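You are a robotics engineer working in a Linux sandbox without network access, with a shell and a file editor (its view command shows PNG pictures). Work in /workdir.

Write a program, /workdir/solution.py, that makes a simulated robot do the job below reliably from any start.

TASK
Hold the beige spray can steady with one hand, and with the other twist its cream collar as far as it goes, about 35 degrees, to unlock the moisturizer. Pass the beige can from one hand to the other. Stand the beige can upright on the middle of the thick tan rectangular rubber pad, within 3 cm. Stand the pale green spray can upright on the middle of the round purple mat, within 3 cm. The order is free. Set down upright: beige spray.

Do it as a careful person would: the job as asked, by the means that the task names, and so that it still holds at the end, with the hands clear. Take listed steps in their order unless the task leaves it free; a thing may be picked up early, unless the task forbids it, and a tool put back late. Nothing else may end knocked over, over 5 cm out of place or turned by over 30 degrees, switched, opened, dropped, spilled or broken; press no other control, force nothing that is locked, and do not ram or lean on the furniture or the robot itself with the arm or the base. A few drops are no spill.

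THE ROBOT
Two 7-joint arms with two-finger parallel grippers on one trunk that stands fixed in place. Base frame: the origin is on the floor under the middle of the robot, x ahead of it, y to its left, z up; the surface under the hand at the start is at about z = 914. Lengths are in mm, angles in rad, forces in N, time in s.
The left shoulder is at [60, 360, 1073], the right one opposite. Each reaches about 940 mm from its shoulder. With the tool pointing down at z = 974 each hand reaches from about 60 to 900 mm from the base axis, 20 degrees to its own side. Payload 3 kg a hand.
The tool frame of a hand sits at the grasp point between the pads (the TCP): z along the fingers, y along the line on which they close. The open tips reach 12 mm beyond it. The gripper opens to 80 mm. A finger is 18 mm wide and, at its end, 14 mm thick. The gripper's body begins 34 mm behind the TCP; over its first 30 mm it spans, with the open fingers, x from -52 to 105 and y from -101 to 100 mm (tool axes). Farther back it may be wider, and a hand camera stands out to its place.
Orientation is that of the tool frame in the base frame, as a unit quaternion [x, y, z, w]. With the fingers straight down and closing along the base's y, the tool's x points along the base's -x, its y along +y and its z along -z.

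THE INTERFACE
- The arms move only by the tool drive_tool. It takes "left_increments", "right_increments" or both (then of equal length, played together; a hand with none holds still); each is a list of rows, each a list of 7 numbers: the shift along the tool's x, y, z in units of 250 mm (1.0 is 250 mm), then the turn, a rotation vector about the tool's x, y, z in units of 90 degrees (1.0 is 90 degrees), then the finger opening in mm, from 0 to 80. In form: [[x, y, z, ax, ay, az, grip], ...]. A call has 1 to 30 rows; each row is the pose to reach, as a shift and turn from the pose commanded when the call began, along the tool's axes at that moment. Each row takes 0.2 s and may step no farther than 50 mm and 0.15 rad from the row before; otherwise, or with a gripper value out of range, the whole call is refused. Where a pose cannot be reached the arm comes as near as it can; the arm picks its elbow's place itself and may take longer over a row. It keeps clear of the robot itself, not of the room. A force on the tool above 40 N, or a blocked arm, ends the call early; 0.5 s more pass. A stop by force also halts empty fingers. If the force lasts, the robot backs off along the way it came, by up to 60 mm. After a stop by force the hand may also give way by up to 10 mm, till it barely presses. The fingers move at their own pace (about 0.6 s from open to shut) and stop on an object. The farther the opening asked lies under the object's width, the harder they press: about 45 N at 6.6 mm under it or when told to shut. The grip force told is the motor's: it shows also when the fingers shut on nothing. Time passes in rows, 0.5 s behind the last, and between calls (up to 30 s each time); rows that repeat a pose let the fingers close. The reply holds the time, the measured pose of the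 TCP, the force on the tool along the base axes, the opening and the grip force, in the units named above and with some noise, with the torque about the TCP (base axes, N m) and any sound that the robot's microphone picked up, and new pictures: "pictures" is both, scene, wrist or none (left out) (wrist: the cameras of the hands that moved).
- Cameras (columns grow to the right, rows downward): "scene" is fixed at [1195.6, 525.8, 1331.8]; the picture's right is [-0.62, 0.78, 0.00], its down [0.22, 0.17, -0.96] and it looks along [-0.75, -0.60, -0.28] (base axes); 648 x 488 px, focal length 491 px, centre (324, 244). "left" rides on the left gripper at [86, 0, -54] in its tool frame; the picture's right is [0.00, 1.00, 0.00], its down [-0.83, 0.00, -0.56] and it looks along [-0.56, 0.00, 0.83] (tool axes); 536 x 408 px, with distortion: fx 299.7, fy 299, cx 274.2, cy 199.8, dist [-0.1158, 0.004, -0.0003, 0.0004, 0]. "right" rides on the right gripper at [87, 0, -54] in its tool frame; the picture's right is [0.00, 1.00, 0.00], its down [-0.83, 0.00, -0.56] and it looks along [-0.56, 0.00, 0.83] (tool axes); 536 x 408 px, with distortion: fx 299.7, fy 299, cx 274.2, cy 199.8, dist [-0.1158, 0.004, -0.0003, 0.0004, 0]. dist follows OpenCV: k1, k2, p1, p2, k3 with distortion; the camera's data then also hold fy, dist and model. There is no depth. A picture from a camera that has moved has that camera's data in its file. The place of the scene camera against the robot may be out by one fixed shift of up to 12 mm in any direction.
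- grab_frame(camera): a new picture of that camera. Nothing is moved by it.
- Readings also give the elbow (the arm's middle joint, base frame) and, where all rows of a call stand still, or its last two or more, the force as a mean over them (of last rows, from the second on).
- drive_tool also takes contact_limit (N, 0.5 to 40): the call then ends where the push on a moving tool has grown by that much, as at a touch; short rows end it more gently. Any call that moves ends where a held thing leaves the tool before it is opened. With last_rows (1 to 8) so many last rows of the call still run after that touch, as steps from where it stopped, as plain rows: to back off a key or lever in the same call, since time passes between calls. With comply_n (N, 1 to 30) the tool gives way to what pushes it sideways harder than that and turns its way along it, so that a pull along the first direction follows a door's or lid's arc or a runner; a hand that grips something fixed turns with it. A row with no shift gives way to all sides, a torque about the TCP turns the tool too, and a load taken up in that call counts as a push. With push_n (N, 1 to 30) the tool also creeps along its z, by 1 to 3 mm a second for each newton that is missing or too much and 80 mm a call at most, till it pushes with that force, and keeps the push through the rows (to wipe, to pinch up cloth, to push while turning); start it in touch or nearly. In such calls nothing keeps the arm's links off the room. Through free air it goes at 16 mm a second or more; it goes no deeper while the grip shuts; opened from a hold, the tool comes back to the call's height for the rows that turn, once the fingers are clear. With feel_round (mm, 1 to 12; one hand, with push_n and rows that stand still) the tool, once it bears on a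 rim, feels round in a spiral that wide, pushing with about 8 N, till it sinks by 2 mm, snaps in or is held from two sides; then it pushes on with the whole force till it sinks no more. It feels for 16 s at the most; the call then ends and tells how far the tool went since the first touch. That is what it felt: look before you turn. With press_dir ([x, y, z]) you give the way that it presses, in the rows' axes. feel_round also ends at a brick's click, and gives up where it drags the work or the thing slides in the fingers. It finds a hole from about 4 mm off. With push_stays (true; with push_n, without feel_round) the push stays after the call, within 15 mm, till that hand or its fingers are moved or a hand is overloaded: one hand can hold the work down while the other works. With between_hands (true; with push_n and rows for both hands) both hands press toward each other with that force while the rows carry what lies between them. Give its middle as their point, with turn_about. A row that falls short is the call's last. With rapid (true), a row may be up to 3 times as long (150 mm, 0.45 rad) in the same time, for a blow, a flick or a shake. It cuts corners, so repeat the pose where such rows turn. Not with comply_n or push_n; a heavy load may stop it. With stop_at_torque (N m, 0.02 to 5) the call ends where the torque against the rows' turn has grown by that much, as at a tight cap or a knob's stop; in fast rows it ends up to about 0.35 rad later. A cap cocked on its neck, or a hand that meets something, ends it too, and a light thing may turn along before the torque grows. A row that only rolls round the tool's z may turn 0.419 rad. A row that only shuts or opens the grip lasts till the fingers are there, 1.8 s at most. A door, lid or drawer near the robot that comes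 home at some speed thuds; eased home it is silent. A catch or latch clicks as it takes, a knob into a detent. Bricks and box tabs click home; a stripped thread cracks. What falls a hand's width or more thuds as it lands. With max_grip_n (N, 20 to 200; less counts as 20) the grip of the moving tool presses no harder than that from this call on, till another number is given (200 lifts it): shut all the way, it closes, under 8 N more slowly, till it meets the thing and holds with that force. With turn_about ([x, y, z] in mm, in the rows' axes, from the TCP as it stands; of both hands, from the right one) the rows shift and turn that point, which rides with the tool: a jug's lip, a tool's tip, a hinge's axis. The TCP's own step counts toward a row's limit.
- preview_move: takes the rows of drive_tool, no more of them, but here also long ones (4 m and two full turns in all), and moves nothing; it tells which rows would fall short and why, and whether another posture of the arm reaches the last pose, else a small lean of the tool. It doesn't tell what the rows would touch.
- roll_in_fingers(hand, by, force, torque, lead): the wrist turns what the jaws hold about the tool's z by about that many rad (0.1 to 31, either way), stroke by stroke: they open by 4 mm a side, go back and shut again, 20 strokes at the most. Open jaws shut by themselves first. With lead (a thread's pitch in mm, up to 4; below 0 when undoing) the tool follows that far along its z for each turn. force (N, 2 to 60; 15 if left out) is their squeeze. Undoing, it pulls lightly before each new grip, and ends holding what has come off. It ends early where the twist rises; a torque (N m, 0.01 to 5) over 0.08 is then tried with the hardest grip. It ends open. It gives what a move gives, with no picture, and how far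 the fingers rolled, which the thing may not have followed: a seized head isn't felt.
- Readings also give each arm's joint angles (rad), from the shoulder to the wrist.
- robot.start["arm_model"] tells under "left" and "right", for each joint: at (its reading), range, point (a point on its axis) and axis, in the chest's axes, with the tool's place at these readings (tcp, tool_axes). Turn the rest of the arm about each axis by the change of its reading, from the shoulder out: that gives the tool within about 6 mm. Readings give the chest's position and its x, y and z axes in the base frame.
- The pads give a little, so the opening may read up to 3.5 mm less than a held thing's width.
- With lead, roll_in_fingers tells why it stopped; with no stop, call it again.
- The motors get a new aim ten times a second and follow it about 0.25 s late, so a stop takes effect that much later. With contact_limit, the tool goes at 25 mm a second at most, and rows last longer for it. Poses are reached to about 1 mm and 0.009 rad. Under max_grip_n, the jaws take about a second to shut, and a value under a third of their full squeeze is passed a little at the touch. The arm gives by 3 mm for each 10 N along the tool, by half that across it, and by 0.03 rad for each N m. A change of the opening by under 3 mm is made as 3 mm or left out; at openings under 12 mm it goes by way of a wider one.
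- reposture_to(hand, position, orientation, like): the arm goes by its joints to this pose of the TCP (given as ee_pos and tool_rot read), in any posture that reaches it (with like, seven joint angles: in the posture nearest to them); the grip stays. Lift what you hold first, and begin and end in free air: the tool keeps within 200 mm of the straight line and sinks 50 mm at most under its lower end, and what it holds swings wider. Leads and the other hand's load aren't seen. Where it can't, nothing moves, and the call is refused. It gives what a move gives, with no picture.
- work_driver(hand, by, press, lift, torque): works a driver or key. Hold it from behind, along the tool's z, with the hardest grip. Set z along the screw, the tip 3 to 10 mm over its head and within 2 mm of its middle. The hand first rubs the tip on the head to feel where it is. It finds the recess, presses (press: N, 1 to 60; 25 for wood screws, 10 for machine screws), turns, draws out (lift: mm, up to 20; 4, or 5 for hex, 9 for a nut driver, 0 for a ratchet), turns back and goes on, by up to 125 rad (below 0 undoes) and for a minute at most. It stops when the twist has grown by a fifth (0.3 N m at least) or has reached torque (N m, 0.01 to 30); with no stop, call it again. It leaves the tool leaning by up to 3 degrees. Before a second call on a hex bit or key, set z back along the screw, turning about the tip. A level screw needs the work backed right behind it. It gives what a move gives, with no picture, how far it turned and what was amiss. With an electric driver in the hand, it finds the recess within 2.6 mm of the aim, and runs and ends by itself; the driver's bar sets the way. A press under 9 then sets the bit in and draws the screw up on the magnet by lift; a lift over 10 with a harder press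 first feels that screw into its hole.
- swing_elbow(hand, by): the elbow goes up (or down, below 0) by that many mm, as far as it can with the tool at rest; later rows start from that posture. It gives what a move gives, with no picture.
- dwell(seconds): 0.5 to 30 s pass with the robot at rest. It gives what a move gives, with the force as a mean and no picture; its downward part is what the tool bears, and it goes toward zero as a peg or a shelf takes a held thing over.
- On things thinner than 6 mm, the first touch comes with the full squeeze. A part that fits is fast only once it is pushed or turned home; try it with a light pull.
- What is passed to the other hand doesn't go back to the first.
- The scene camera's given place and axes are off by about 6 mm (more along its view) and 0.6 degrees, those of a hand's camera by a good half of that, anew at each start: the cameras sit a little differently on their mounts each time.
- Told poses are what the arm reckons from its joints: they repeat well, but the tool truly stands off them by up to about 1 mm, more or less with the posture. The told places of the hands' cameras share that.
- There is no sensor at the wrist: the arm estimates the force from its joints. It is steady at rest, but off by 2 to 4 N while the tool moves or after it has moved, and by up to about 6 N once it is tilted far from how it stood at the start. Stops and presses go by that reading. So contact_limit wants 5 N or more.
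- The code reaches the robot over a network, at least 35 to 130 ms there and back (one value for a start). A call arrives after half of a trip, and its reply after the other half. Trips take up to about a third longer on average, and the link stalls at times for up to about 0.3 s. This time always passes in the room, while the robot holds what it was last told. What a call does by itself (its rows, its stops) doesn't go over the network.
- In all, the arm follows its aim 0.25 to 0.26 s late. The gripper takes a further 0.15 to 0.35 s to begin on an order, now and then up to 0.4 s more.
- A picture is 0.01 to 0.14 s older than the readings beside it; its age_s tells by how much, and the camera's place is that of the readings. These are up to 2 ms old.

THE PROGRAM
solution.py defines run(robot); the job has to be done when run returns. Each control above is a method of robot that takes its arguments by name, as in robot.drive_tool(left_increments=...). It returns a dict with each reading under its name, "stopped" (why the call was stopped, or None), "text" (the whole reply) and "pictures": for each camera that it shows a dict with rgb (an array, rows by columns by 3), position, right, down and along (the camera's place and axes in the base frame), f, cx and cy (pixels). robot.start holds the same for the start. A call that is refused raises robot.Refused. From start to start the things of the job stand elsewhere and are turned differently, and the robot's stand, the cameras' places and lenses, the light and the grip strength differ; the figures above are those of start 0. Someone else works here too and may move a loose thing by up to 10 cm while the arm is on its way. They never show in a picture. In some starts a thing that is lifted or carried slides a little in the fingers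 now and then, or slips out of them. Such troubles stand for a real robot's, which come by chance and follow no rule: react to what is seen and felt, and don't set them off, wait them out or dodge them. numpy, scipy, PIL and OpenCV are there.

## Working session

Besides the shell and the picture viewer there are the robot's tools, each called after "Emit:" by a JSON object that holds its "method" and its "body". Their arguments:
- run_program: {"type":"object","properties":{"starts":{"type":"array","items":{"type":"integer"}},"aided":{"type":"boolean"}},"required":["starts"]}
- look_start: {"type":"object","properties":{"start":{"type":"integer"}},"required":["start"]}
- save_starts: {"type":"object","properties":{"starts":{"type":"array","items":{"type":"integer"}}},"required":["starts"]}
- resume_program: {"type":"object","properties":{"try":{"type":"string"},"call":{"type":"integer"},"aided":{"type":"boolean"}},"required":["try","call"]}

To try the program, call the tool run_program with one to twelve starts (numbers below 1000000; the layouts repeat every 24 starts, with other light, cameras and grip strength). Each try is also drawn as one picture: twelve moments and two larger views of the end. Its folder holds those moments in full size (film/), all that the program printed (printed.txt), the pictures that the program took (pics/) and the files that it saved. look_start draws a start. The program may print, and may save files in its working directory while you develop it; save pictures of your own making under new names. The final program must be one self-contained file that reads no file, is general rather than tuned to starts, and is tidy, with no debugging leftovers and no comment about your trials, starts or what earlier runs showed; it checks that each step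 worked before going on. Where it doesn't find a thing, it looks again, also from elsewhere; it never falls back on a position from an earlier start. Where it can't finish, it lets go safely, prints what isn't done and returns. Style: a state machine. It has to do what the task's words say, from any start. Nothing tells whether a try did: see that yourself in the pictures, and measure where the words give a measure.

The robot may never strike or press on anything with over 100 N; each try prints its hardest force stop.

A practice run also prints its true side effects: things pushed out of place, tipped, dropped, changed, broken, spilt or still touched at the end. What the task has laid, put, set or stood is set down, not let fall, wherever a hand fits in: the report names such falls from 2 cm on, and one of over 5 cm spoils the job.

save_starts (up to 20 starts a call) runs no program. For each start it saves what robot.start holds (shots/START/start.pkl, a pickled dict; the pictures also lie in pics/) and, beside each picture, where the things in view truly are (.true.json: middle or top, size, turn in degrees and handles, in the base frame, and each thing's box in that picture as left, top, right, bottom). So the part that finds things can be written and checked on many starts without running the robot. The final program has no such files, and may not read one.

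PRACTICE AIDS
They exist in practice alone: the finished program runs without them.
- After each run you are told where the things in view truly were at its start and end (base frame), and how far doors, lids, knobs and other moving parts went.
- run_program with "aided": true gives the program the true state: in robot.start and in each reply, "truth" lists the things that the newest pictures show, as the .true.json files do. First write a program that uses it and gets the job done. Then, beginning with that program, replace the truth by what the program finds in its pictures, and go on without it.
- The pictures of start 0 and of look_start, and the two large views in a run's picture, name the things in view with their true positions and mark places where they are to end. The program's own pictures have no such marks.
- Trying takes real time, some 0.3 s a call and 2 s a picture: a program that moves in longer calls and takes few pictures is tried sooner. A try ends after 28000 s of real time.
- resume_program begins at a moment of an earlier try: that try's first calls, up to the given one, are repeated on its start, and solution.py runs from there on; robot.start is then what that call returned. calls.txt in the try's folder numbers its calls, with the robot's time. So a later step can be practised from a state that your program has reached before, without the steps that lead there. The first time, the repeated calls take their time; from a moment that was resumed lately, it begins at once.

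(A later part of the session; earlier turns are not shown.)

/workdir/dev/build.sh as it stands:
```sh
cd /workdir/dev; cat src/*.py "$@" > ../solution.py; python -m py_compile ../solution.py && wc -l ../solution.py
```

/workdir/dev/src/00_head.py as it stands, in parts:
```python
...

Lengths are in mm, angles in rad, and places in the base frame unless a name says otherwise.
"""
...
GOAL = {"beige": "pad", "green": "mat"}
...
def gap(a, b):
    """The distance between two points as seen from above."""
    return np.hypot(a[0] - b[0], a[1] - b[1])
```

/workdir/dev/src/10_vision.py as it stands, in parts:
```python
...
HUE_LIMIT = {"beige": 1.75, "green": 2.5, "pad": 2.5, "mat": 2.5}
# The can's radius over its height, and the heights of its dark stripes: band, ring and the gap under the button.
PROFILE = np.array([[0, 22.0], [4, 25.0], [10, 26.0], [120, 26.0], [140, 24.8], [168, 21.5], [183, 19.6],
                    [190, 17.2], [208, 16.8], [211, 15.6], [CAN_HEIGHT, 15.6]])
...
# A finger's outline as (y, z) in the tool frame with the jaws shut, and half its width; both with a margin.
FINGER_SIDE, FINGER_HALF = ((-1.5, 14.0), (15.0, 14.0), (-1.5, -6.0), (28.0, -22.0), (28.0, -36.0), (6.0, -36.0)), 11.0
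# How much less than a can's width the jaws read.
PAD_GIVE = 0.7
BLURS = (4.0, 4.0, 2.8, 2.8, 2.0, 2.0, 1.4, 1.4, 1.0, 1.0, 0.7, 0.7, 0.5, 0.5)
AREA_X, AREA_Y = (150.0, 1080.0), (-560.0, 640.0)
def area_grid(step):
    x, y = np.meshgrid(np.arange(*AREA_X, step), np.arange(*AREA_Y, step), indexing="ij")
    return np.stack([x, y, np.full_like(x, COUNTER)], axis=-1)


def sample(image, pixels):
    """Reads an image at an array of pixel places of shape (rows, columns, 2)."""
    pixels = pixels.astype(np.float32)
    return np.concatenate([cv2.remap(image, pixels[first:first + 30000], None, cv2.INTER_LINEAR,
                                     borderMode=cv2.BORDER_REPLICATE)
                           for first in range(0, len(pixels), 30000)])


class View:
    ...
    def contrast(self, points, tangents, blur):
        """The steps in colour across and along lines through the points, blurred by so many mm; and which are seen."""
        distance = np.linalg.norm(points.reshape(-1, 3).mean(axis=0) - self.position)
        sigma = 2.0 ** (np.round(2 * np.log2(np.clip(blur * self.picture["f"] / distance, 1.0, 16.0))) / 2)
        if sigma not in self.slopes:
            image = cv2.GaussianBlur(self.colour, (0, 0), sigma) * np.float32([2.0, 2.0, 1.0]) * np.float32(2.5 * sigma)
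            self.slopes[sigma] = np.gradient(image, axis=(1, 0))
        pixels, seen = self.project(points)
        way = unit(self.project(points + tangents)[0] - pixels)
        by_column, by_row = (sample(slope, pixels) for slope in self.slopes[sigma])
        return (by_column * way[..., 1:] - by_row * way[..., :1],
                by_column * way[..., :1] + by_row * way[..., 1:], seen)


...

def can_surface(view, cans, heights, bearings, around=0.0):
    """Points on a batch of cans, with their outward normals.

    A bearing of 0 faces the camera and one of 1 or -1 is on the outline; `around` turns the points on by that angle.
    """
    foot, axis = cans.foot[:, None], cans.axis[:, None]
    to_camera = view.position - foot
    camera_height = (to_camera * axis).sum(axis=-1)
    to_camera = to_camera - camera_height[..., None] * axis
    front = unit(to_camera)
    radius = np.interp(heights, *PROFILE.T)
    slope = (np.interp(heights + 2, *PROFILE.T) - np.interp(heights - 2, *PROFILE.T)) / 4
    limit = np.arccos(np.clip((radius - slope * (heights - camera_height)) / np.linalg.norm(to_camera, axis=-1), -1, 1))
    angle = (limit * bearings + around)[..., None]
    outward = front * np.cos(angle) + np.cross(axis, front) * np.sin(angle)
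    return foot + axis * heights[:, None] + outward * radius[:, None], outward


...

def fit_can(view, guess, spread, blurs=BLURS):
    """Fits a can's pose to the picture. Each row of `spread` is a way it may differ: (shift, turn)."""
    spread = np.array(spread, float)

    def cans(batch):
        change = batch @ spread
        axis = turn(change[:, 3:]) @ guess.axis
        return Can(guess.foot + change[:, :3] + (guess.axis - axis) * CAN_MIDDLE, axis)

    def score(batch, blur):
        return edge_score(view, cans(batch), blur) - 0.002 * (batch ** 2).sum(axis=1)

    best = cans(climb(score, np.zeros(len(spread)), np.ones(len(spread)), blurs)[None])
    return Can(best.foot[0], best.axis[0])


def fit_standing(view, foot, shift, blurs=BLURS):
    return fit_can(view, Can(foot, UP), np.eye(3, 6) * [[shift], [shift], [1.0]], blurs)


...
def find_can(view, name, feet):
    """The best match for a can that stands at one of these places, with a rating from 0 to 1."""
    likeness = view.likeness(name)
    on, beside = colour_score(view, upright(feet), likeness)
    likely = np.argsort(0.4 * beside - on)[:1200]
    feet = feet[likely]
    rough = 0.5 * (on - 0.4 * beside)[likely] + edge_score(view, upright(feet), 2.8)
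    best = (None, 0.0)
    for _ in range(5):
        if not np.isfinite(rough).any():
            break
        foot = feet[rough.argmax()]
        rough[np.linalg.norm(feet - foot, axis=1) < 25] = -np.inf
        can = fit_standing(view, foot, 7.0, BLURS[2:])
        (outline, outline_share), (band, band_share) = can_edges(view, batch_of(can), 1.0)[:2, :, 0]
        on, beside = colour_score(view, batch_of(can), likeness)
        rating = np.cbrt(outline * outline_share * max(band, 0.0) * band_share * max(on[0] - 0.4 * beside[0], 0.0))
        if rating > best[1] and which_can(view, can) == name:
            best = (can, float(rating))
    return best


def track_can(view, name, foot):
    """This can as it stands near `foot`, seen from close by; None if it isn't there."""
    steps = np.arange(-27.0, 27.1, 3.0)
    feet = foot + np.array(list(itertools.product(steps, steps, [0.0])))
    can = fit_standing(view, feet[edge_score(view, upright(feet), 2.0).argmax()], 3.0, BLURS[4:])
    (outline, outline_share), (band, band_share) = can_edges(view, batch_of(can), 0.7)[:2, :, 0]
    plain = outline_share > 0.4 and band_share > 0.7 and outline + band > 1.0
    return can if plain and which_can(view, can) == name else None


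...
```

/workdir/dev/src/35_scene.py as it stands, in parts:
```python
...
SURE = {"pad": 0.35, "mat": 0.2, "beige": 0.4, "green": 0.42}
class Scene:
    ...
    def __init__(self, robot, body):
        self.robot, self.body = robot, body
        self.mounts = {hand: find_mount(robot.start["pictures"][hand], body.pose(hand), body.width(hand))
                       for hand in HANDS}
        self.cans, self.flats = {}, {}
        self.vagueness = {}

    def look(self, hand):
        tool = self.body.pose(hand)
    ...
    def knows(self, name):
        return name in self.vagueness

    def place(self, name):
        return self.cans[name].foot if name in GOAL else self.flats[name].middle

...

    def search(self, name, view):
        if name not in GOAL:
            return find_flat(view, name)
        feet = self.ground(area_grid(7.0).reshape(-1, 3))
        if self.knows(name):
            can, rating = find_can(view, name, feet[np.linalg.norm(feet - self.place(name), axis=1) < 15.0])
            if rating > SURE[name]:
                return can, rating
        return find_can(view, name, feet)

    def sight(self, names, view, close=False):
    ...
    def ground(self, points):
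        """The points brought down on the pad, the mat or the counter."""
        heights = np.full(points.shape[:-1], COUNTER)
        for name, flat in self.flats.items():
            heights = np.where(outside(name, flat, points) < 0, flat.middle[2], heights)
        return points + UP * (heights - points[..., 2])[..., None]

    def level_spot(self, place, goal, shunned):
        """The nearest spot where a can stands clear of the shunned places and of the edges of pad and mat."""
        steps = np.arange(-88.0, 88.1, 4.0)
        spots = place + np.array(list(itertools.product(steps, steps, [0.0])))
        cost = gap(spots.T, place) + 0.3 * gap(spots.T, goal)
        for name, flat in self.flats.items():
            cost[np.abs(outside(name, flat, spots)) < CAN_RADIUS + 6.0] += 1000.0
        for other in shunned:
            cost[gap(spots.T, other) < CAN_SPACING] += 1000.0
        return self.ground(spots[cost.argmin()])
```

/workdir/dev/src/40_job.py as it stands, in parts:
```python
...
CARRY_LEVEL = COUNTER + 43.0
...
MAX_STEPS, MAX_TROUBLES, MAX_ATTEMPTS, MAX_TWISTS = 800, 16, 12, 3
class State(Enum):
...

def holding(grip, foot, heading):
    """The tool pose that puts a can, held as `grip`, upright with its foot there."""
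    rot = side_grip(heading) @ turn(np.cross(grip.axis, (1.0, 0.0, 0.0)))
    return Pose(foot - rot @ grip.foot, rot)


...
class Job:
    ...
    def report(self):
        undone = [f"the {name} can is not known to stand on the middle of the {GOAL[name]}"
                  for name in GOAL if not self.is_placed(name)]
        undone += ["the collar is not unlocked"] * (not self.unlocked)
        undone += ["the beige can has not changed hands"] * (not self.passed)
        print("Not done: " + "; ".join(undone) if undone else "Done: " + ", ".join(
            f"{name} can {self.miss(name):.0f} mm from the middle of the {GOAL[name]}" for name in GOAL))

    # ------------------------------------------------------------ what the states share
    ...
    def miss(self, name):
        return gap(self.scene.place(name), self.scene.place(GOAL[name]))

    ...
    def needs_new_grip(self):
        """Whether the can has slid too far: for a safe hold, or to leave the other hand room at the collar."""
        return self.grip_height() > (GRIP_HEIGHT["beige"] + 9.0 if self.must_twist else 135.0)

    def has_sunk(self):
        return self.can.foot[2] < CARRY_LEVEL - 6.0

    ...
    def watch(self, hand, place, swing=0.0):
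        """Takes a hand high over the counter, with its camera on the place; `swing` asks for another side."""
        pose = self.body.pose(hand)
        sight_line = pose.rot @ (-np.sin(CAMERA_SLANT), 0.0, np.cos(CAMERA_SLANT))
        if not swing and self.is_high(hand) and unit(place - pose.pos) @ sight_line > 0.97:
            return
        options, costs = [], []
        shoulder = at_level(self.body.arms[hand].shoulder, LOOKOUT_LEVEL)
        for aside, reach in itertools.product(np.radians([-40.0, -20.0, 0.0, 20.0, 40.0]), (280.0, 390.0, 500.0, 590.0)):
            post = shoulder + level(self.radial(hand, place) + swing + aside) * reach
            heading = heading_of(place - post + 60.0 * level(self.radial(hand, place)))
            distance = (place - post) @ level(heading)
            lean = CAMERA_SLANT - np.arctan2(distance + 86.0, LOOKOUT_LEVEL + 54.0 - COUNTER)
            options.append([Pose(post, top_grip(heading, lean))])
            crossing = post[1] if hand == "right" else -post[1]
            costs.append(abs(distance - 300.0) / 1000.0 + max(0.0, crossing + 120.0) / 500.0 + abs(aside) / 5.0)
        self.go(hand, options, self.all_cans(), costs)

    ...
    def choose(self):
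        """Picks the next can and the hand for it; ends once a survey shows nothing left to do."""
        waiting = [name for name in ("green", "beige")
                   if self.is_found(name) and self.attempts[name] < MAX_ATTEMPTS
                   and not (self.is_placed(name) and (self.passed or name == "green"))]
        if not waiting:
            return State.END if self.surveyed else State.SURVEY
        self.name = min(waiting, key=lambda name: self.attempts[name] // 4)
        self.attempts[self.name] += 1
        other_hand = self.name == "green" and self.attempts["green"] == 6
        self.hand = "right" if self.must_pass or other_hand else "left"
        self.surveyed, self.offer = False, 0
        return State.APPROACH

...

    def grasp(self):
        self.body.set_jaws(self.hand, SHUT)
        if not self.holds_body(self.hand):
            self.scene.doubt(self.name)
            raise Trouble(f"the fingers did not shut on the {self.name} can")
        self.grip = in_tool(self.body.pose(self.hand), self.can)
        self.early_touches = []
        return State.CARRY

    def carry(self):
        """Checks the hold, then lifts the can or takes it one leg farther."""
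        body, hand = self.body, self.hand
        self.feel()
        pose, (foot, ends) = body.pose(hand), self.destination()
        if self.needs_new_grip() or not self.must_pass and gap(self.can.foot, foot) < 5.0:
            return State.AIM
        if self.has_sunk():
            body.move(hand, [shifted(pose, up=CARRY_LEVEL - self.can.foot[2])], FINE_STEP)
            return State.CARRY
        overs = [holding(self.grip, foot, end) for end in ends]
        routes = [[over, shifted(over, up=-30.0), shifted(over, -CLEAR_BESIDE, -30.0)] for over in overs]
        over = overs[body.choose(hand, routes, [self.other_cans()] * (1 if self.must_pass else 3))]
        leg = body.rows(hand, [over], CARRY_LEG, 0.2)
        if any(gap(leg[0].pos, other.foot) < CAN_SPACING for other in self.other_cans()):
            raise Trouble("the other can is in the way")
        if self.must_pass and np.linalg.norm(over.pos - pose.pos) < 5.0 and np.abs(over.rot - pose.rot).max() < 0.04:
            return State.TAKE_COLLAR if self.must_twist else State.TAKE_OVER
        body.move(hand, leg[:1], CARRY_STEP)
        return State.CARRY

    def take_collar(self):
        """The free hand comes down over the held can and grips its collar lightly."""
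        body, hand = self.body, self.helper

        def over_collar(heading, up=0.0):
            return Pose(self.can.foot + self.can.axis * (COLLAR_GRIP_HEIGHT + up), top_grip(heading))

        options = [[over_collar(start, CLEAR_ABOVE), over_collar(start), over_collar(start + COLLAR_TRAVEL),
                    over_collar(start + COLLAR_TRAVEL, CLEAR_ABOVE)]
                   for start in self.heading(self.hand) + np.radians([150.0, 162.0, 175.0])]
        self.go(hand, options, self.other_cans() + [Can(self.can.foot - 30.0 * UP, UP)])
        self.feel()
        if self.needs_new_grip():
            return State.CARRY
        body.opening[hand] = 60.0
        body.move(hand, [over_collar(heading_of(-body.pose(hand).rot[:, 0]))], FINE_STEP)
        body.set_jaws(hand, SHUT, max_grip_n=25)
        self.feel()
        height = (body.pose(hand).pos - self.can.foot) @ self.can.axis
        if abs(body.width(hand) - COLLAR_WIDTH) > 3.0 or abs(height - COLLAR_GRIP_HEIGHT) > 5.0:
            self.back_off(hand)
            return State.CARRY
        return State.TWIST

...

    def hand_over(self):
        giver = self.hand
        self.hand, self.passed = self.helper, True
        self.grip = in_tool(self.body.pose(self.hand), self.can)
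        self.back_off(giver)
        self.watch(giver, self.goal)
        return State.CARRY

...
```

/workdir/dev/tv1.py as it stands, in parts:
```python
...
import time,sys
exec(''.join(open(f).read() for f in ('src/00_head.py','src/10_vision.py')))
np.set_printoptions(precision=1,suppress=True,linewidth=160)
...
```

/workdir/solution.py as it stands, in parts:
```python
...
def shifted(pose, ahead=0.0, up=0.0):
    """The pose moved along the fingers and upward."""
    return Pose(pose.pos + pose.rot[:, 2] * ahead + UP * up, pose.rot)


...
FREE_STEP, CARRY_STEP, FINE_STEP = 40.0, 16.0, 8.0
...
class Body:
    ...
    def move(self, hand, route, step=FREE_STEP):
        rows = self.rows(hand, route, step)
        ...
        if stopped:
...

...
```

```bash
cd /workdir/dev && export OMP_NUM_THREADS=1 && python - <<'E'
p='src/10_vision.py'; s=open(p).read()
s=s.replace('''def sample(image, pixels):''','''def around(place, reach, step):
    """A level square of points with the place in its middle."""
    steps = np.arange(-reach, reach + 0.1, step)
    return place + np.array(list(itertools.product(steps, steps, [0.0])))


def sample(image, pixels):''')
s=s.replace('''    steps = np.arange(-27.0, 27.1, 3.0)
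    feet = foot + np.array(list(itertools.product(steps, steps, [0.0])))
''','''    feet = around(foot, 27.0, 3.0)
''')
s=s.replace("bearings, around=0.0)","bearings, onward=0.0)").replace("`around` turns the points on by","`onward` turns the points on by").replace("limit * bearings + around","limit * bearings + onward")
s=s.replace('''# The can's radius over its height, and the heights of its dark stripes: band, ring and the gap under the button.
''','''# The can's radius over its height; the heights of its dark stripes (band, ring and the gap under the button);
# and the height at which the far rim of the button shows against the background.
''')
s=s.replace('''            image = cv2.GaussianBlur(self.colour, (0, 0), sigma) * np.float32([2.0, 2.0, 1.0]) * np.float32(2.5 * sigma)
''','''            image = cv2.GaussianBlur(self.colour, (0, 0), sigma) * np.float32(sigma * np.array([5.0, 5.0, 2.5]))
''')
s=s.replace('''    limit = np.arccos(np.clip((radius - slope * (heights - camera_height)) / np.linalg.norm(to_camera, axis=-1), -1, 1))
''','''    grazing = (radius - slope * (heights - camera_height)) / np.linalg.norm(to_camera, axis=-1)
    limit = np.arccos(np.clip(grazing, -1.0, 1.0))
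''')
s=s.replace('''FINGER_SIDE, FINGER_HALF = ((-1.5, 14.0), (15.0, 14.0), (-1.5, -6.0), (28.0, -22.0), (28.0, -36.0), (6.0, -36.0)), 11.0
''','''FINGER_SIDE = ((-1.5, 14.0), (15.0, 14.0), (28.0, -22.0), (28.0, -36.0), (6.0, -36.0), (-1.5, -6.0))
FINGER_HALF = 11.0
''')
s=s.replace('''def fit_standing(view, foot, shift, blurs=BLURS):''','''def fit_standing(view, foot, shift, blurs):''')
s=s.replace('''def fit_can(view, guess, spread, blurs=BLURS):''','''def fit_can(view, guess, spread, blurs):''')
s=s.replace("BLURS = (4.0, 4.0, 2.8, 2.8, 2.0, 2.0, 1.4, 1.4, 1.0, 1.0, 0.7, 0.7, 0.5, 0.5)",
 "# The blur of each round of a fit, for a can seen from close by and from afar.\nNEAR_BLURS = (2.0, 2.0, 1.4, 1.4, 1.0, 1.0, 0.7, 0.7, 0.5, 0.5)\nFAR_BLURS = (2.8, 2.8) + NEAR_BLURS")
s=s.replace("BLURS[2:]","FAR_BLURS").replace("BLURS[4:]","NEAR_BLURS")
open(p,'w').write(s)
p='src/35_scene.py'; s=open(p).read()
s=s.replace('''        feet = self.ground(area_grid(7.0).reshape(-1, 3))
        if self.knows(name):
            can, rating = find_can(view, name, feet[np.linalg.norm(feet - self.place(name), axis=1) < 15.0])
            if rating > SURE[name]:
                return can, rating
        return find_can(view, name, feet)
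''','''        if self.knows(name):
            can, rating = find_can(view, name, self.ground(around(self.place(name), 8.0, 4.0)))
            if rating > SURE[name]:
                return can, rating
        return find_can(view, name, self.ground(area_grid(7.0).reshape(-1, 3)))
''')
s=s.replace('''        steps = np.arange(-88.0, 88.1, 4.0)
        spots = place + np.array(list(itertools.product(steps, steps, [0.0])))
''','''        spots = around(place, 88.0, 4.0)
''')
s=s.replace('''        self.cans, self.flats = {}, {}
        self.vagueness = {}
''','''        self.cans, self.flats = {}, {}
        # For each thing whose place is known: a figure that is the lower, the sharper the sighting was.
        self.vagueness = {}
''')
s=s.replace('''    def search(self, name, view):
''','''    def search(self, name, view):
        """The best match for a thing and its rating; a can is sought first where it was last seen."""
''')
open(p,'w').write(s)
p='src/40_job.py'; s=open(p).read()
s=s.replace('''        if self.needs_new_grip() or not self.must_pass and gap(self.can.foot, foot) < 5.0:
            return State.AIM
        if self.has_sunk():
            body.move(hand, [shifted(pose, up=CARRY_LEVEL - self.can.foot[2])], FINE_STEP)
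            return State.CARRY
''','''        if self.needs_new_grip():
            return State.AIM
        if self.has_sunk():
            body.move(hand, [shifted(pose, up=CARRY_LEVEL - self.can.foot[2])], FINE_STEP)
            return State.CARRY
        if not self.must_pass and gap(self.can.foot, foot) < 5.0:
            return State.AIM
''')
s=s.replace('''        for aside, reach in itertools.product(np.radians([-40.0, -20.0, 0.0, 20.0, 40.0]), (280.0, 390.0, 500.0, 590.0)):
''','''        for aside, reach in itertools.product(np.radians(np.arange(-40, 41, 20)), (280.0, 390.0, 500.0, 590.0)):
''')
s=s.replace('''    def grasp(self):
''','''    def grasp(self):
        """Shuts the fingers; their width tells whether the can is between them."""
''')
s=s.replace('''    def hand_over(self):
''','''    def hand_over(self):
        """The first hand lets go and withdraws."""
''')
s=s.replace('''        other_hand = self.name == "green" and self.attempts["green"] == 6
        self.hand = "right" if self.must_pass or other_hand else "left"
''','''        try_other_hand = self.name == "green" and self.attempts["green"] == MAX_ATTEMPTS // 2
        self.hand = "right" if self.must_pass or try_other_hand else "left"
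''')
s=s.replace('''        print("Not done: " + "; ".join(undone) if undone else "Done: " + ", ".join(
            f"{name} can {self.miss(name):.0f} mm from the middle of the {GOAL[name]}" for name in GOAL))
''','''        if undone:
            print("Not done: " + "; ".join(undone))
        else:
            print("Done: " + ", ".join(f"{name} can {self.miss(name):.0f} mm from the middle of the {GOAL[name]}"
                                       for name in GOAL))
''')
s=s.replace('''def holding(grip, foot, heading):''','''def holding(grip, foot, heading):''')
open(p,'w').write(s)
p='src/00_head.py'; s=open(p).read()
s=s.replace('''Lengths are in mm,''','''The left hand stands the green can on the mat. The right hand lifts the beige can and holds it while the left
twists the collar; then the left takes the can over and stands it on the pad. Things are found by fitting their
shapes to the pictures of the hand cameras, and a held can is looked at again after every move.

Lengths are in mm,''')
open(p,'w').write(s)
E
sh build.sh; python - <<'E'
import ast,re,collections
src=open('/workdir/solution.py').read()
for i,l in enumerate(src.split('\n'),1):
    if len(l)>120 or l!=l.rstrip(): print('long',i,len(l))
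t=ast.parse(src); c=collections.Counter(re.findall(r'\w+',src))
for n in ast.walk(t):
    names=[n.name] if isinstance(n,(ast.FunctionDef,ast.ClassDef)) else [n.id] if isinstance(n,ast.Name) and isinstance(n.ctx,ast.Store) else [n.attr] if isinstance(n,ast.Attribute) and isinstance(n.ctx,ast.Store) else [a.asname or a.name for a in n.names] if isinstance(n,(ast.Import,ast.ImportFrom)) else []
    for x in names:
        if c[x]<2: print('unused?',x)
for m in re.finditer(r'[^\n](\n+)(?=(def |class |# -----))',src):
    if len(m.group(1))!=3: print('blank',src[:m.end()].count('\n')+1,len(m.group(1)))
print(repr(src[-60:]))
E
python -m pyflakes ../solution.py 2>&1 | head -3; python mock.py ms "range(0,12)" | cut -c1-60
```

```text
1222 ../solution.py
unused? approach
unused? close_in
unused? carry
unused? take_collar
unused? take_over
unused? hand_over
unused? aim
unused? set_down
unused? release
unused? recover
unused? give_up
blank 394 2
'    return State.END\n\n\ndef run(robot):\n    Job(robot).run()\n'
python3.13: No module named pyflakes
0 ok cpu3 t174 steps93 pics89 m0.23 ease 0.52@TAKE_OVER move
1 ok cpu3 t168 steps86 pics83 m0.46 ease 0.81@CARRY move gre
2 ok cpu3 t187 steps98 pics93 m0.49 ease 0.81@TAKE_OVER move
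3 ok cpu3 t169 steps84 pics83 m0.60 ease 0.81@CARRY move gre
4 ok cpu3 t175 steps86 pics84 m0.58 ease 0.81@CARRY move gre
5 ok cpu2 t145 steps72 pics70 m0.60 ease 0.81@TAKE_OVER move
6 ok cpu3 t196 steps98 pics95 m0.18 ease 0.41@APPROACH move 
7 ok cpu3 t174 steps86 pics82 m0.32 ease 0.71@TAKE_OVER move
8 ok cpu3 t174 steps86 pics85 m0.50 ease 0.90@TAKE_COLLAR mo
9 ok cpu2 t139 steps70 pics67 m0.21 ease 0.44@TAKE_OVER move
10 ok cpu3 t160 steps80 pics77 m0.54 ease 0.81@CARRY move gr
11 ok cpu3 t183 steps97 pics93 m0.36 ease 0.73@TAKE_COLLAR m
```

```bash
cd /workdir/dev && python - <<'E'
import glob
F=sorted(glob.glob('src/*.py'))
for f in F:
    s=open(f).read().strip('\n')+'\n'+('' if f==F[-1] else '\n\n'); open(f,'w').write(s)
E
sh build.sh; sed -n 386,398p ../solution.py; sh build.sh devwrap.py
```

```text
1222 ../solution.py
    if max(band, neck) < 0.3:
        # With the stripes out of the picture, the outline alone doesn't show a slide.
        return Can(can.foot + can.axis * ((guess.foot - can.foot) @ can.axis), can.axis)
    return can


# ---------------------------------------------------------------- arm model

def side_grip(heading, pitch=0.0):
    """Tool orientation with level jaws and the camera on top, pitched down by `pitch`."""
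    z = level(heading) * np.cos(pitch) - UP * np.sin(pitch)
    y = level(heading - np.pi / 2)
    return np.column_stack([np.cross(y, z), y, z])
1278 ../solution.py
```

Emit:
{"method": "run_program", "body": {"starts": [424,425,426,427,428,429,430,431,432,433,434,435]}}

```text
start 424: the program ran to its end; ended at 161 s after 116 calls; force stops 0; side effects: none; picture: runs/011_start424/film.png
truly, at the start (base frame, mm): moisturizer spray middle [450.0, -297.0, 1009.0], turned -12.0 degrees; spray collar middle [450.0, -297.0, 1111.0], turned to 0.0 degrees (shut 0.0, open 35.0); silicone swatch pad middle [400.0, -10.0, 920.0], turned -24.0 degrees; aloe moisturizer spray middle [544.0, 127.0, 1009.0], turned -83.0 degrees; silicone trivet middle [653.0, 286.0, 918.0], turned 145.0 degrees; spray button middle [450.0, -297.0, 1126.0], slid to -0.0 (shut 0.0, open 4.0); aloe spray button middle [544.0, 127.0, 1126.0], slid to -0.0 (shut 0.0, open 4.0); aloe spray collar middle [544.0, 127.0, 1111.0], turned to 0.0 degrees (shut 0.0, open 35.0)
truly, at the end (base frame, mm): moisturizer spray middle [401.0, -15.0, 1021.0], turned -11.0 degrees; spray collar middle [401.0, -15.0, 1123.0], turned to 35.0 degrees (shut 0.0, open 35.0); silicone swatch pad middle [400.0, -10.0, 920.0], turned -24.0 degrees; aloe moisturizer spray middle [652.0, 283.0, 1018.0], turned -66.0 degrees; silicone trivet middle [653.0, 286.0, 918.0], turned 145.0 degrees; spray button middle [401.0, -15.0, 1138.0], slid to -0.0 (shut 0.0, open 4.0); aloe spray button middle [652.0, 283.0, 1134.0], slid to -0.0 (shut 0.0, open 4.0); aloe spray collar middle [652.0, 283.0, 1120.0], turned to 0.0 degrees (shut 0.0, open 35.0)
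truly, parts that move: spray collar turns from 0 (shut) to 35 (open) degrees: 0 at the start, 0 to 35 on the way, 35 at the end; spray button slides from 0 (shut) to 4 (open) mm: -0 at the start, -0 to -0 on the way, -0 at the end; aloe spray button slides from 0 (shut) to 4 (open) mm: -0 at the start, -0 to -0 on the way, -0 at the end; aloe spray collar turns from 0 (shut) to 35 (open) degrees: 0 at the start, 0 to 0 on the way, 0 at the end; peninsula drawer slides from 0 (shut) to 390 (open) mm: 0 at the start, 0 to 0 on the way, 0 at the end
Done: beige can 4 mm from the middle of the pad, green can 6 mm from the middle of the mat

start 425: the program ran to its end; ended at 139 s after 100 calls; force stops 0; side effects: none; picture: runs/011_start425/film.png
truly, at the start (base frame, mm): moisturizer spray middle [485.0, -126.0, 1009.0], turned -67.0 degrees; spray collar middle [485.0, -126.0, 1111.0], turned to 0.0 degrees (shut 0.0, open 35.0); silicone swatch pad middle [381.0, -22.0, 920.0], turned -52.0 degrees; aloe moisturizer spray middle [785.0, 219.0, 1009.0], turned 126.0 degrees; silicone trivet middle [837.0, 377.0, 918.0], turned -9.0 degrees; spray button middle [485.0, -126.0, 1126.0], slid to -0.0 (shut 0.0, open 4.0); aloe spray button middle [785.0, 219.0, 1126.0], slid to -0.0 (shut 0.0, open 4.0); aloe spray collar middle [785.0, 219.0, 1111.0], turned to 0.0 degrees (shut 0.0, open 35.0)
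truly, at the end (base frame, mm): moisturizer spray middle [377.0, -25.0, 1021.0], turned -73.0 degrees; spray collar middle [377.0, -25.0, 1123.0], turned to 35.0 degrees (shut 0.0, open 35.0); silicone swatch pad middle [381.0, -22.0, 920.0], turned -52.0 degrees; aloe moisturizer spray middle [837.0, 373.0, 1018.0], turned 138.0 degrees; silicone trivet middle [837.0, 377.0, 918.0], turned -9.0 degrees; spray button middle [377.0, -25.0, 1138.0], slid to -0.0 (shut 0.0, open 4.0)
truly, parts that move: spray collar turns from 0 (shut) to 35 (open) degrees: 0 at the start, 0 to 35 on the way, 35 at the end; spray button slides from 0 (shut) to 4 (open) mm: -0 at the start, -0 to -0 on the way, -0 at the end; aloe spray button slides from 0 (shut) to 4 (open) mm: -0 at the start, -0 to -0 on the way, -0 at the end; aloe spray collar turns from 0 (shut) to 35 (open) degrees: 0 at the start, 0 to 0 on the way, 0 at the end; peninsula drawer slides from 0 (shut) to 390 (open) mm: 0 at the start, 0 to 0 on the way, 0 at the end
Done: beige can 4 mm from the middle of the pad, green can 4 mm from the middle of the mat

start 426: the program ran to its end; ended at 199 s after 153 calls; force stops 0; side effects: none; picture: runs/011_start426/film.png
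truly, at the start (base frame, mm): moisturizer spray middle [554.0, -185.0, 1009.0], turned -33.0 degrees; spray collar middle [554.0, -185.0, 1111.0], turned to 0.0 degrees (shut 0.0, open 35.0); silicone swatch pad middle [414.0, -76.0, 920.0], turned -32.0 degrees; aloe moisturizer spray middle [651.0, -65.0, 1009.0], turned 48.0 degrees; silicone trivet middle [791.0, 313.0, 918.0], turned 16.0 degrees; spray button middle [554.0, -185.0, 1126.0], slid to -0.0 (shut 0.0, open 4.0); aloe spray button middle [651.0, -65.0, 1126.0], slid to -0.0 (shut 0.0, open 4.0)
truly, at the end (base frame, mm): moisturizer spray middle [415.0, -73.0, 1021.0], turned -27.0 degrees; spray collar middle [415.0, -73.0, 1123.0], turned to 35.0 degrees (shut 0.0, open 35.0); silicone swatch pad middle [414.0, -76.0, 920.0], turned -32.0 degrees; aloe moisturizer spray middle [788.0, 308.0, 1018.0], turned 80.0 degrees; silicone trivet middle [791.0, 313.0, 918.0], turned 16.0 degrees; spray button middle [415.0, -73.0, 1138.0], slid to -0.0 (shut 0.0, open 4.0); aloe spray button middle [788.0, 308.0, 1135.0], slid to -0.0 (shut 0.0, open 4.0); aloe spray collar middle [788.0, 308.0, 1120.0], turned to 0.0 degrees (shut 0.0, open 35.0)
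truly, parts that move: spray collar turns from 0 (shut) to 35 (open) degrees: 0 at the start, 0 to 35 on the way, 35 at the end; spray button slides from 0 (shut) to 4 (open) mm: -0 at the start, -0 to -0 on the way, -0 at the end; aloe spray button slides from 0 (shut) to 4 (open) mm: -0 at the start, -0 to -0 on the way, -0 at the end; aloe spray collar turns from 0 (shut) to 35 (open) degrees: 0 at the start, 0 to 0 on the way, 0 at the end; peninsula drawer slides from 0 (shut) to 390 (open) mm: 0 at the start, 0 to 0 on the way, 0 at the end
Done: beige can 3 mm from the middle of the pad, green can 7 mm from the middle of the mat

start 427: the program ran to its end; ended at 167 s after 119 calls; force stops 0; side effects: none; picture: runs/011_start427/film.png
truly, at the start (base frame, mm): moisturizer spray middle [414.0, -268.0, 1009.0], turned 91.0 degrees; spray collar middle [414.0, -268.0, 1111.0], turned to 0.0 degrees (shut 0.0, open 35.0); silicone swatch pad middle [337.0, -91.0, 920.0], turned 99.0 degrees; aloe moisturizer spray middle [598.0, 25.0, 1009.0], turned 28.0 degrees; silicone trivet middle [677.0, 275.0, 918.0], turned 79.0 degrees; aloe spray button middle [598.0, 25.0, 1126.0], slid to -0.0 (shut 0.0, open 4.0); aloe spray collar middle [598.0, 25.0, 1111.0], turned to 0.0 degrees (shut 0.0, open 35.0); spray button middle [414.0, -268.0, 1126.0], slid to -0.0 (shut 0.0, open 4.0)
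truly, at the end (base frame, mm): moisturizer spray middle [336.0, -98.0, 1021.0], turned 78.0 degrees; spray collar middle [336.0, -98.0, 1123.0], turned to 35.0 degrees (shut 0.0, open 35.0); silicone swatch pad middle [337.0, -91.0, 920.0], turned 99.0 degrees; aloe moisturizer spray middle [676.0, 273.0, 1018.0], turned 50.0 degrees; silicone trivet middle [677.0, 275.0, 918.0], turned 79.0 degrees; spray button middle [336.0, -98.0, 1138.0], slid to -0.0 (shut 0.0, open 4.0); aloe spray button middle [676.0, 273.0, 1135.0], slid to -0.0 (shut 0.0, open 4.0); aloe spray collar middle [676.0, 273.0, 1120.0], turned to 0.0 degrees (shut 0.0, open 35.0)
truly, parts that move: spray collar turns from 0 (shut) to 35 (open) degrees: 0 at the start, 0 to 35 on the way, 35 at the end; aloe spray button slides from 0 (shut) to 4 (open) mm: -0 at the start, -0 to -0 on the way, -0 at the end; aloe spray collar turns from 0 (shut) to 35 (open) degrees: 0 at the start, 0 to 0 on the way, 0 at the end; spray button slides from 0 (shut) to 4 (open) mm: -0 at the start, -0 to -0 on the way, -0 at the end; peninsula drawer slides from 0 (shut) to 390 (open) mm: 0 at the start, 0 to 0 on the way, 0 at the end
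Note slid to 109 green left c30
Done: beige can 5 mm from the middle of the pad, green can 3 mm from the middle of the mat

start 428: the program ran to its end; ended at 169 s after 130 calls; force stops 0; side effects: none; picture: runs/011_start428/film.png
truly, at the start (base frame, mm): moisturizer spray middle [445.0, -291.0, 1009.0], turned -117.0 degrees; spray collar middle [445.0, -291.0, 1111.0], turned to 0.0 degrees (shut 0.0, open 35.0); silicone swatch pad middle [494.0, 51.0, 920.0], turned -146.0 degrees; aloe moisturizer spray middle [566.0, 185.0, 1009.0], turned 176.0 degrees; silicone trivet middle [870.0, 329.0, 918.0], turned -111.0 degrees; aloe spray button middle [566.0, 185.0, 1126.0], slid to -0.0 (shut 0.0, open 4.0); aloe spray collar middle [566.0, 185.0, 1111.0], turned to 0.0 degrees (shut 0.0, open 35.0); spray button middle [445.0, -291.0, 1126.0], slid to -0.0 (shut 0.0, open 4.0)
truly, at the end (base frame, mm): moisturizer spray middle [493.0, 49.0, 1021.0], turned -117.0 degrees; spray collar middle [493.0, 49.0, 1123.0], turned to 35.0 degrees (shut 0.0, open 35.0); silicone swatch pad middle [494.0, 51.0, 920.0], turned -146.0 degrees; aloe moisturizer spray middle [865.0, 330.0, 1018.0], turned -138.0 degrees; silicone trivet middle [870.0, 329.0, 918.0], turned -111.0 degrees; spray button middle [493.0, 49.0, 1138.0], slid to -0.0 (shut 0.0, open 4.0)
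truly, parts that move: spray collar turns from 0 (shut) to 35 (open) degrees: 0 at the start, 0 to 35 on the way, 35 at the end; aloe spray button slides from 0 (shut) to 4 (open) mm: -0 at the start, -0 to -0 on the way, -0 at the end; aloe spray collar turns from 0 (shut) to 35 (open) degrees: 0 at the start, 0 to 0 on the way, 0 at the end; spray button slides from 0 (shut) to 4 (open) mm: -0 at the start, -0 to -0 on the way, -0 at the end; dishwasher start button slides from 0 (shut) to 2 (open) mm: -0 at the start, -0 to -0 on the way, -0 at the end; peninsula drawer slides from 0 (shut) to 390 (open) mm: 0 at the start, 0 to 0 on the way, 0 at the end
Done: beige can 3 mm from the middle of the pad, green can 7 mm from the middle of the mat

start 429: the program ran to its end; ended at 156 s after 112 calls; force stops 0; side effects: none; picture: runs/011_start429/film.png
truly, at the start (base frame, mm): moisturizer spray middle [494.0, -124.0, 1009.0], turned -53.0 degrees; spray collar middle [494.0, -124.0, 1111.0], turned to 0.0 degrees (shut 0.0, open 35.0); silicone swatch pad middle [503.0, 104.0, 920.0], turned 153.0 degrees; aloe moisturizer spray middle [702.0, 371.0, 1009.0], turned -72.0 degrees; silicone trivet middle [897.0, 381.0, 918.0], turned -173.0 degrees; spray button middle [494.0, -124.0, 1126.0], slid to -0.0 (shut 0.0, open 4.0); aloe spray button middle [702.0, 371.0, 1126.0], slid to -0.0 (shut 0.0, open 4.0)
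truly, at the end (base frame, mm): moisturizer spray middle [506.0, 101.0, 1021.0], turned -71.0 degrees; spray collar middle [506.0, 101.0, 1123.0], turned to 35.0 degrees (shut 0.0, open 35.0); silicone swatch pad middle [503.0, 104.0, 920.0], turned 153.0 degrees; aloe moisturizer spray middle [903.0, 377.0, 1018.0], turned -41.0 degrees; silicone trivet middle [897.0, 381.0, 918.0], turned -173.0 degrees; spray button middle [506.0, 101.0, 1138.0], slid to -0.0 (shut 0.0, open 4.0)
truly, parts that move: spray collar turns from 0 (shut) to 35 (open) degrees: 0 at the start, 0 to 35 on the way, 35 at the end; spray button slides from 0 (shut) to 4 (open) mm: -0 at the start, -0 to -0 on the way, -0 at the end; aloe spray button slides from 0 (shut) to 4 (open) mm: -0 at the start, -0 to -0 on the way, -0 at the end; aloe spray collar turns from 0 (shut) to 35 (open) degrees: 0 at the start, 0 to 0 on the way, 0 at the end; peninsula drawer slides from 0 (shut) to 390 (open) mm: 0 at the start, 0 to 0 on the way, 0 at the end
Done: beige can 5 mm from the middle of the pad, green can 5 mm from the middle of the mat

start 430: the program ran to its end; ended at 165 s after 127 calls; force stops 0; side effects: none; picture: runs/011_start430/film.png
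truly, at the start (base frame, mm): moisturizer spray middle [368.0, -60.0, 1009.0], turned -8.0 degrees; spray collar middle [368.0, -60.0, 1111.0], turned to 0.0 degrees (shut 0.0, open 35.0); silicone swatch pad middle [578.0, 25.0, 920.0], turned -68.0 degrees; aloe moisturizer spray middle [724.0, 260.0, 1009.0], turned 149.0 degrees; silicone trivet middle [841.0, 192.0, 918.0], turned -19.0 degrees; spray button middle [368.0, -60.0, 1126.0], slid to -0.0 (shut 0.0, open 4.0); aloe spray button middle [724.0, 260.0, 1126.0], slid to -0.0 (shut 0.0, open 4.0); aloe spray collar middle [724.0, 260.0, 1111.0], turned to 0.0 degrees (shut 0.0, open 35.0)
truly, at the end (base frame, mm): moisturizer spray middle [575.0, 22.0, 1021.0], turned -46.0 degrees; spray collar middle [575.0, 22.0, 1123.0], turned to 35.0 degrees (shut 0.0, open 35.0); silicone swatch pad middle [578.0, 25.0, 920.0], turned -68.0 degrees; aloe moisturizer spray middle [842.0, 191.0, 1018.0], turned 146.0 degrees; silicone trivet middle [841.0, 192.0, 918.0], turned -19.0 degrees; spray button middle [575.0, 22.0, 1137.0], slid to -0.0 (shut 0.0, open 4.0)
truly, parts that move: spray collar turns from 0 (shut) to 35 (open) degrees: 0 at the start, 0 to 35 on the way, 35 at the end; spray button slides from 0 (shut) to 4 (open) mm: -0 at the start, -0 to -0 on the way, -0 at the end; aloe spray button slides from 0 (shut) to 4 (open) mm: -0 at the start, -0 to -0 on the way, -0 at the end; aloe spray collar turns from 0 (shut) to 35 (open) degrees: 0 at the start, 0 to 0 on the way, 0 at the end; peninsula drawer slides from 0 (shut) to 390 (open) mm: 0 at the start, 0 to 0 on the way, 0 at the end
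Note slid to 155 beige right c50
Done: beige can 4 mm from the middle of the pad, green can 3 mm from the middle of the mat

start 431: the program ran to its end; ended at 206 s after 156 calls; force stops 0; side effects: none; picture: runs/011_start431/film.png
truly, at the start (base frame, mm): moisturizer spray middle [477.0, -226.0, 1009.0], turned -120.0 degrees; spray collar middle [477.0, -226.0, 1111.0], turned to 0.0 degrees (shut 0.0, open 35.0); silicone swatch pad middle [348.0, -62.0, 920.0], turned 72.0 degrees; aloe moisturizer spray middle [590.0, 257.0, 1009.0], turned -79.0 degrees; silicone trivet middle [778.0, 336.0, 918.0], turned -130.0 degrees; spray button middle [477.0, -226.0, 1126.0], slid to -0.0 (shut 0.0, open 4.0); aloe spray button middle [590.0, 257.0, 1126.0], slid to -0.0 (shut 0.0, open 4.0); aloe spray collar middle [590.0, 257.0, 1111.0], turned to 0.0 degrees (shut 0.0, open 35.0)
truly, at the end (base frame, mm): moisturizer spray middle [348.0, -63.0, 1021.0], turned -109.0 degrees; spray collar middle [348.0, -63.0, 1123.0], turned to 35.0 degrees (shut 0.0, open 35.0); silicone swatch pad middle [348.0, -62.0, 920.0], turned 72.0 degrees; aloe moisturizer spray middle [779.0, 340.0, 1018.0], turned -55.0 degrees; silicone trivet middle [778.0, 336.0, 918.0], turned -130.0 degrees; spray button middle [348.0, -63.0, 1138.0], slid to -0.0 (shut 0.0, open 4.0); aloe spray button middle [779.0, 340.0, 1135.0], slid to -0.0 (shut 0.0, open 4.0); aloe spray collar middle [779.0, 340.0, 1120.0], turned to 0.0 degrees (shut 0.0, open 35.0)
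truly, parts that move: spray collar turns from 0 (shut) to 35 (open) degrees: 0 at the start, 0 to 35 on the way, 35 at the end; spray button slides from 0 (shut) to 4 (open) mm: -0 at the start, -0 to -0 on the way, -0 at the end; aloe spray button slides from 0 (shut) to 4 (open) mm: -0 at the start, -0 to -0 on the way, -0 at the end; aloe spray collar turns from 0 (shut) to 35 (open) degrees: 0 at the start, 0 to 0 on the way, 0 at the end; dishwasher start button slides from 0 (shut) to 2 (open) mm: -0 at the start, -0 to -0 on the way, -0 at the end; peninsula drawer slides from 0 (shut) to 390 (open) mm: 0 at the start, 0 to 0 on the way, 0 at the end
Note slid to 131 beige right c60
Note slid to 146 beige right c81
Done: beige can 1 mm from the middle of the pad, green can 5 mm from the middle of the mat

start 432: the program ran to its end; ended at 155 s after 114 calls; force stops 0; side effects: none; picture: runs/011_start432/film.png
truly, at the start (base frame, mm): moisturizer spray middle [413.0, -273.0, 1009.0], turned -36.0 degrees; spray collar middle [413.0, -273.0, 1111.0], turned to 0.0 degrees (shut 0.0, open 35.0); silicone swatch pad middle [361.0, -64.0, 920.0], turned 90.0 degrees; aloe moisturizer spray middle [741.0, 257.0, 1009.0], turned -155.0 degrees; silicone trivet middle [788.0, 108.0, 918.0], turned -147.0 degrees; spray button middle [413.0, -273.0, 1126.0], slid to -0.0 (shut 0.0, open 4.0)
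truly, at the end (base frame, mm): moisturizer spray middle [375.0, -58.0, 1021.0], turned -53.0 degrees; spray collar middle [375.0, -58.0, 1123.0], turned to 35.0 degrees (shut 0.0, open 35.0); silicone swatch pad middle [361.0, -64.0, 920.0], turned 90.0 degrees; aloe moisturizer spray middle [791.0, 109.0, 1018.0], turned -165.0 degrees; silicone trivet middle [788.0, 108.0, 918.0], turned -147.0 degrees; spray button middle [375.0, -58.0, 1138.0], slid to -0.0 (shut 0.0, open 4.0)
truly, parts that move: spray collar turns from 0 (shut) to 35 (open) degrees: 0 at the start, 0 to 35 on the way, 35 at the end; spray button slides from 0 (shut) to 4 (open) mm: -0 at the start, -0 to -0 on the way, -0 at the end; aloe spray button slides from 0 (shut) to 4 (open) mm: -0 at the start, -0 to -0 on the way, -0 at the end; aloe spray collar turns from 0 (shut) to 35 (open) degrees: 0 at the start, 0 to 0 on the way, 0 at the end; dishwasher start button slides from 0 (shut) to 2 (open) mm: -0 at the start, -0 to -0 on the way, -0 at the end; peninsula drawer slides from 0 (shut) to 390 (open) mm: 0 at the start, 0 to 0 on the way, 0 at the end
Done: beige can 17 mm from the middle of the pad, green can 3 mm from the middle of the mat

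start 433: the program ran to its end; ended at 211 s after 164 calls; force stops 0; side effects: none; picture: runs/011_start433/film.png
truly, at the start (base frame, mm): moisturizer spray middle [493.0, -320.0, 1009.0], turned -159.0 degrees; spray collar middle [493.0, -320.0, 1111.0], turned to 0.0 degrees (shut 0.0, open 35.0); silicone swatch pad middle [424.0, -82.0, 920.0], turned 90.0 degrees; aloe moisturizer spray middle [514.0, 67.0, 1009.0], turned 48.0 degrees; silicone trivet middle [755.0, 235.0, 918.0], turned 28.0 degrees; spray button middle [493.0, -320.0, 1126.0], slid to -0.0 (shut 0.0, open 4.0); aloe spray button middle [514.0, 67.0, 1126.0], slid to -0.0 (shut 0.0, open 4.0); aloe spray collar middle [514.0, 67.0, 1111.0], turned to 0.0 degrees (shut 0.0, open 35.0)
truly, at the end (base frame, mm): moisturizer spray middle [423.0, -82.0, 1021.0], turned -151.0 degrees; spray collar middle [423.0, -82.0, 1123.0], turned to 35.0 degrees (shut 0.0, open 35.0); silicone swatch pad middle [424.0, -82.0, 920.0], turned 90.0 degrees; aloe moisturizer spray middle [756.0, 234.0, 1018.0], turned 84.0 degrees; silicone trivet middle [755.0, 235.0, 918.0], turned 27.0 degrees; spray button middle [423.0, -82.0, 1138.0], slid to -0.0 (shut 0.0, open 4.0); aloe spray button middle [756.0, 234.0, 1135.0], slid to -0.0 (shut 0.0, open 4.0); aloe spray collar middle [756.0, 234.0, 1120.0], turned to 0.0 degrees (shut 0.0, open 35.0)
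truly, parts that move: spray collar turns from 0 (shut) to 35 (open) degrees: 0 at the start, 0 to 35 on the way, 35 at the end; spray button slides from 0 (shut) to 4 (open) mm: -0 at the start, -0 to -0 on the way, -0 at the end; aloe spray button slides from 0 (shut) to 4 (open) mm: -0 at the start, -0 to -0 on the way, -0 at the end; aloe spray collar turns from 0 (shut) to 35 (open) degrees: 0 at the start, 0 to 0 on the way, 0 at the end; peninsula drawer slides from 0 (shut) to 390 (open) mm: 0 at the start, 0 to 0 on the way, 0 at the end
Note slid to 114 green left c16
Note slid to 158 green left c24
Note slid to 127 beige right c85
Done: beige can 1 mm from the middle of the pad, green can 3 mm from the middle of the mat

start 434: the program ran to its end; ended at 157 s after 118 calls; force stops 0; side effects: none; picture: runs/011_start434/film.png
truly, at the start (base frame, mm): moisturizer spray middle [293.0, -108.0, 1009.0], turned 84.0 degrees; spray collar middle [293.0, -108.0, 1111.0], turned to 0.0 degrees (shut 0.0, open 35.0); silicone swatch pad middle [439.0, 13.0, 920.0], turned 135.0 degrees; aloe moisturizer spray middle [545.0, 117.0, 1009.0], turned 149.0 degrees; silicone trivet middle [735.0, 289.0, 918.0], turned 62.0 degrees; spray button middle [293.0, -108.0, 1126.0], slid to -0.0 (shut 0.0, open 4.0); aloe spray button middle [545.0, 117.0, 1126.0], slid to -0.0 (shut 0.0, open 4.0); aloe spray collar middle [545.0, 117.0, 1111.0], turned to 0.0 degrees (shut 0.0, open 35.0)
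truly, at the end (base frame, mm): moisturizer spray middle [439.0, 12.0, 1021.0], turned 29.0 degrees; spray collar middle [439.0, 12.0, 1123.0], turned to 35.0 degrees (shut 0.0, open 35.0); silicone swatch pad middle [439.0, 13.0, 920.0], turned 135.0 degrees; aloe moisturizer spray middle [738.0, 291.0, 1018.0], turned -177.0 degrees; silicone trivet middle [735.0, 289.0, 918.0], turned 62.0 degrees; spray button middle [439.0, 12.0, 1138.0], slid to -0.0 (shut 0.0, open 4.0); aloe spray button middle [738.0, 291.0, 1135.0], slid to -0.0 (shut 0.0, open 4.0); aloe spray collar middle [738.0, 291.0, 1120.0], turned to 0.0 degrees (shut 0.0, open 35.0)
truly, parts that move: spray collar turns from 0 (shut) to 35 (open) degrees: 0 at the start, 0 to 35 on the way, 35 at the end; spray button slides from 0 (shut) to 4 (open) mm: -0 at the start, -0 to -0 on the way, -0 at the end; aloe spray button slides from 0 (shut) to 4 (open) mm: -0 at the start, -0 to -0 on the way, -0 at the end; aloe spray collar turns from 0 (shut) to 35 (open) degrees: 0 at the start, 0 to 0 on the way, 0 at the end; peninsula drawer slides from 0 (shut) to 390 (open) mm: 0 at the start, 0 to 0 on the way, 0 at the end
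Note slid to 120 green left c18
Done: beige can 2 mm from the middle of the pad, green can 4 mm from the middle of the mat

start 435: the program ran to its end; ended at 176 s after 137 calls; force stops 0; side effects: none; picture: runs/011_start435/film.png
truly, at the start (base frame, mm): moisturizer spray middle [467.0, -248.0, 1009.0], turned 101.0 degrees; spray collar middle [467.0, -248.0, 1111.0], turned to 0.0 degrees (shut 0.0, open 35.0); silicone swatch pad middle [486.0, 12.0, 920.0], turned -172.0 degrees; aloe moisturizer spray middle [682.0, 275.0, 1009.0], turned 79.0 degrees; silicone trivet middle [825.0, 457.0, 918.0], turned -32.0 degrees; spray button middle [467.0, -248.0, 1126.0], slid to -0.0 (shut 0.0, open 4.0); aloe spray button middle [682.0, 275.0, 1126.0], slid to -0.0 (shut 0.0, open 4.0)
truly, at the end (base frame, mm): moisturizer spray middle [479.0, 12.0, 1021.0], turned 97.0 degrees; spray collar middle [479.0, 12.0, 1123.0], turned to 35.0 degrees (shut 0.0, open 35.0); silicone swatch pad middle [486.0, 12.0, 920.0], turned -172.0 degrees; aloe moisturizer spray middle [818.0, 453.0, 1018.0], turned 100.0 degrees; silicone trivet middle [825.0, 457.0, 918.0], turned -32.0 degrees; spray button middle [479.0, 12.0, 1138.0], slid to -0.0 (shut 0.0, open 4.0)
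truly, parts that move: spray collar turns from 0 (shut) to 35 (open) degrees: 0 at the start, 0 to 35 on the way, 35 at the end; spray button slides from 0 (shut) to 4 (open) mm: -0 at the start, -0 to -0 on the way, -0 at the end; aloe spray button slides from 0 (shut) to 4 (open) mm: -0 at the start, -0 to -0 on the way, -0 at the end; aloe spray collar turns from 0 (shut) to 35 (open) degrees: 0 at the start, 0 to 0 on the way, 0 at the end; peninsula drawer slides from 0 (shut) to 390 (open) mm: 0 at the start, 0 to 0 on the way, 0 at the end
Note slid to 139 green left c18
Note slid to 110 green left c49
Done: beige can 6 mm from the middle of the pad, green can 8 mm from the middle of the mat
```

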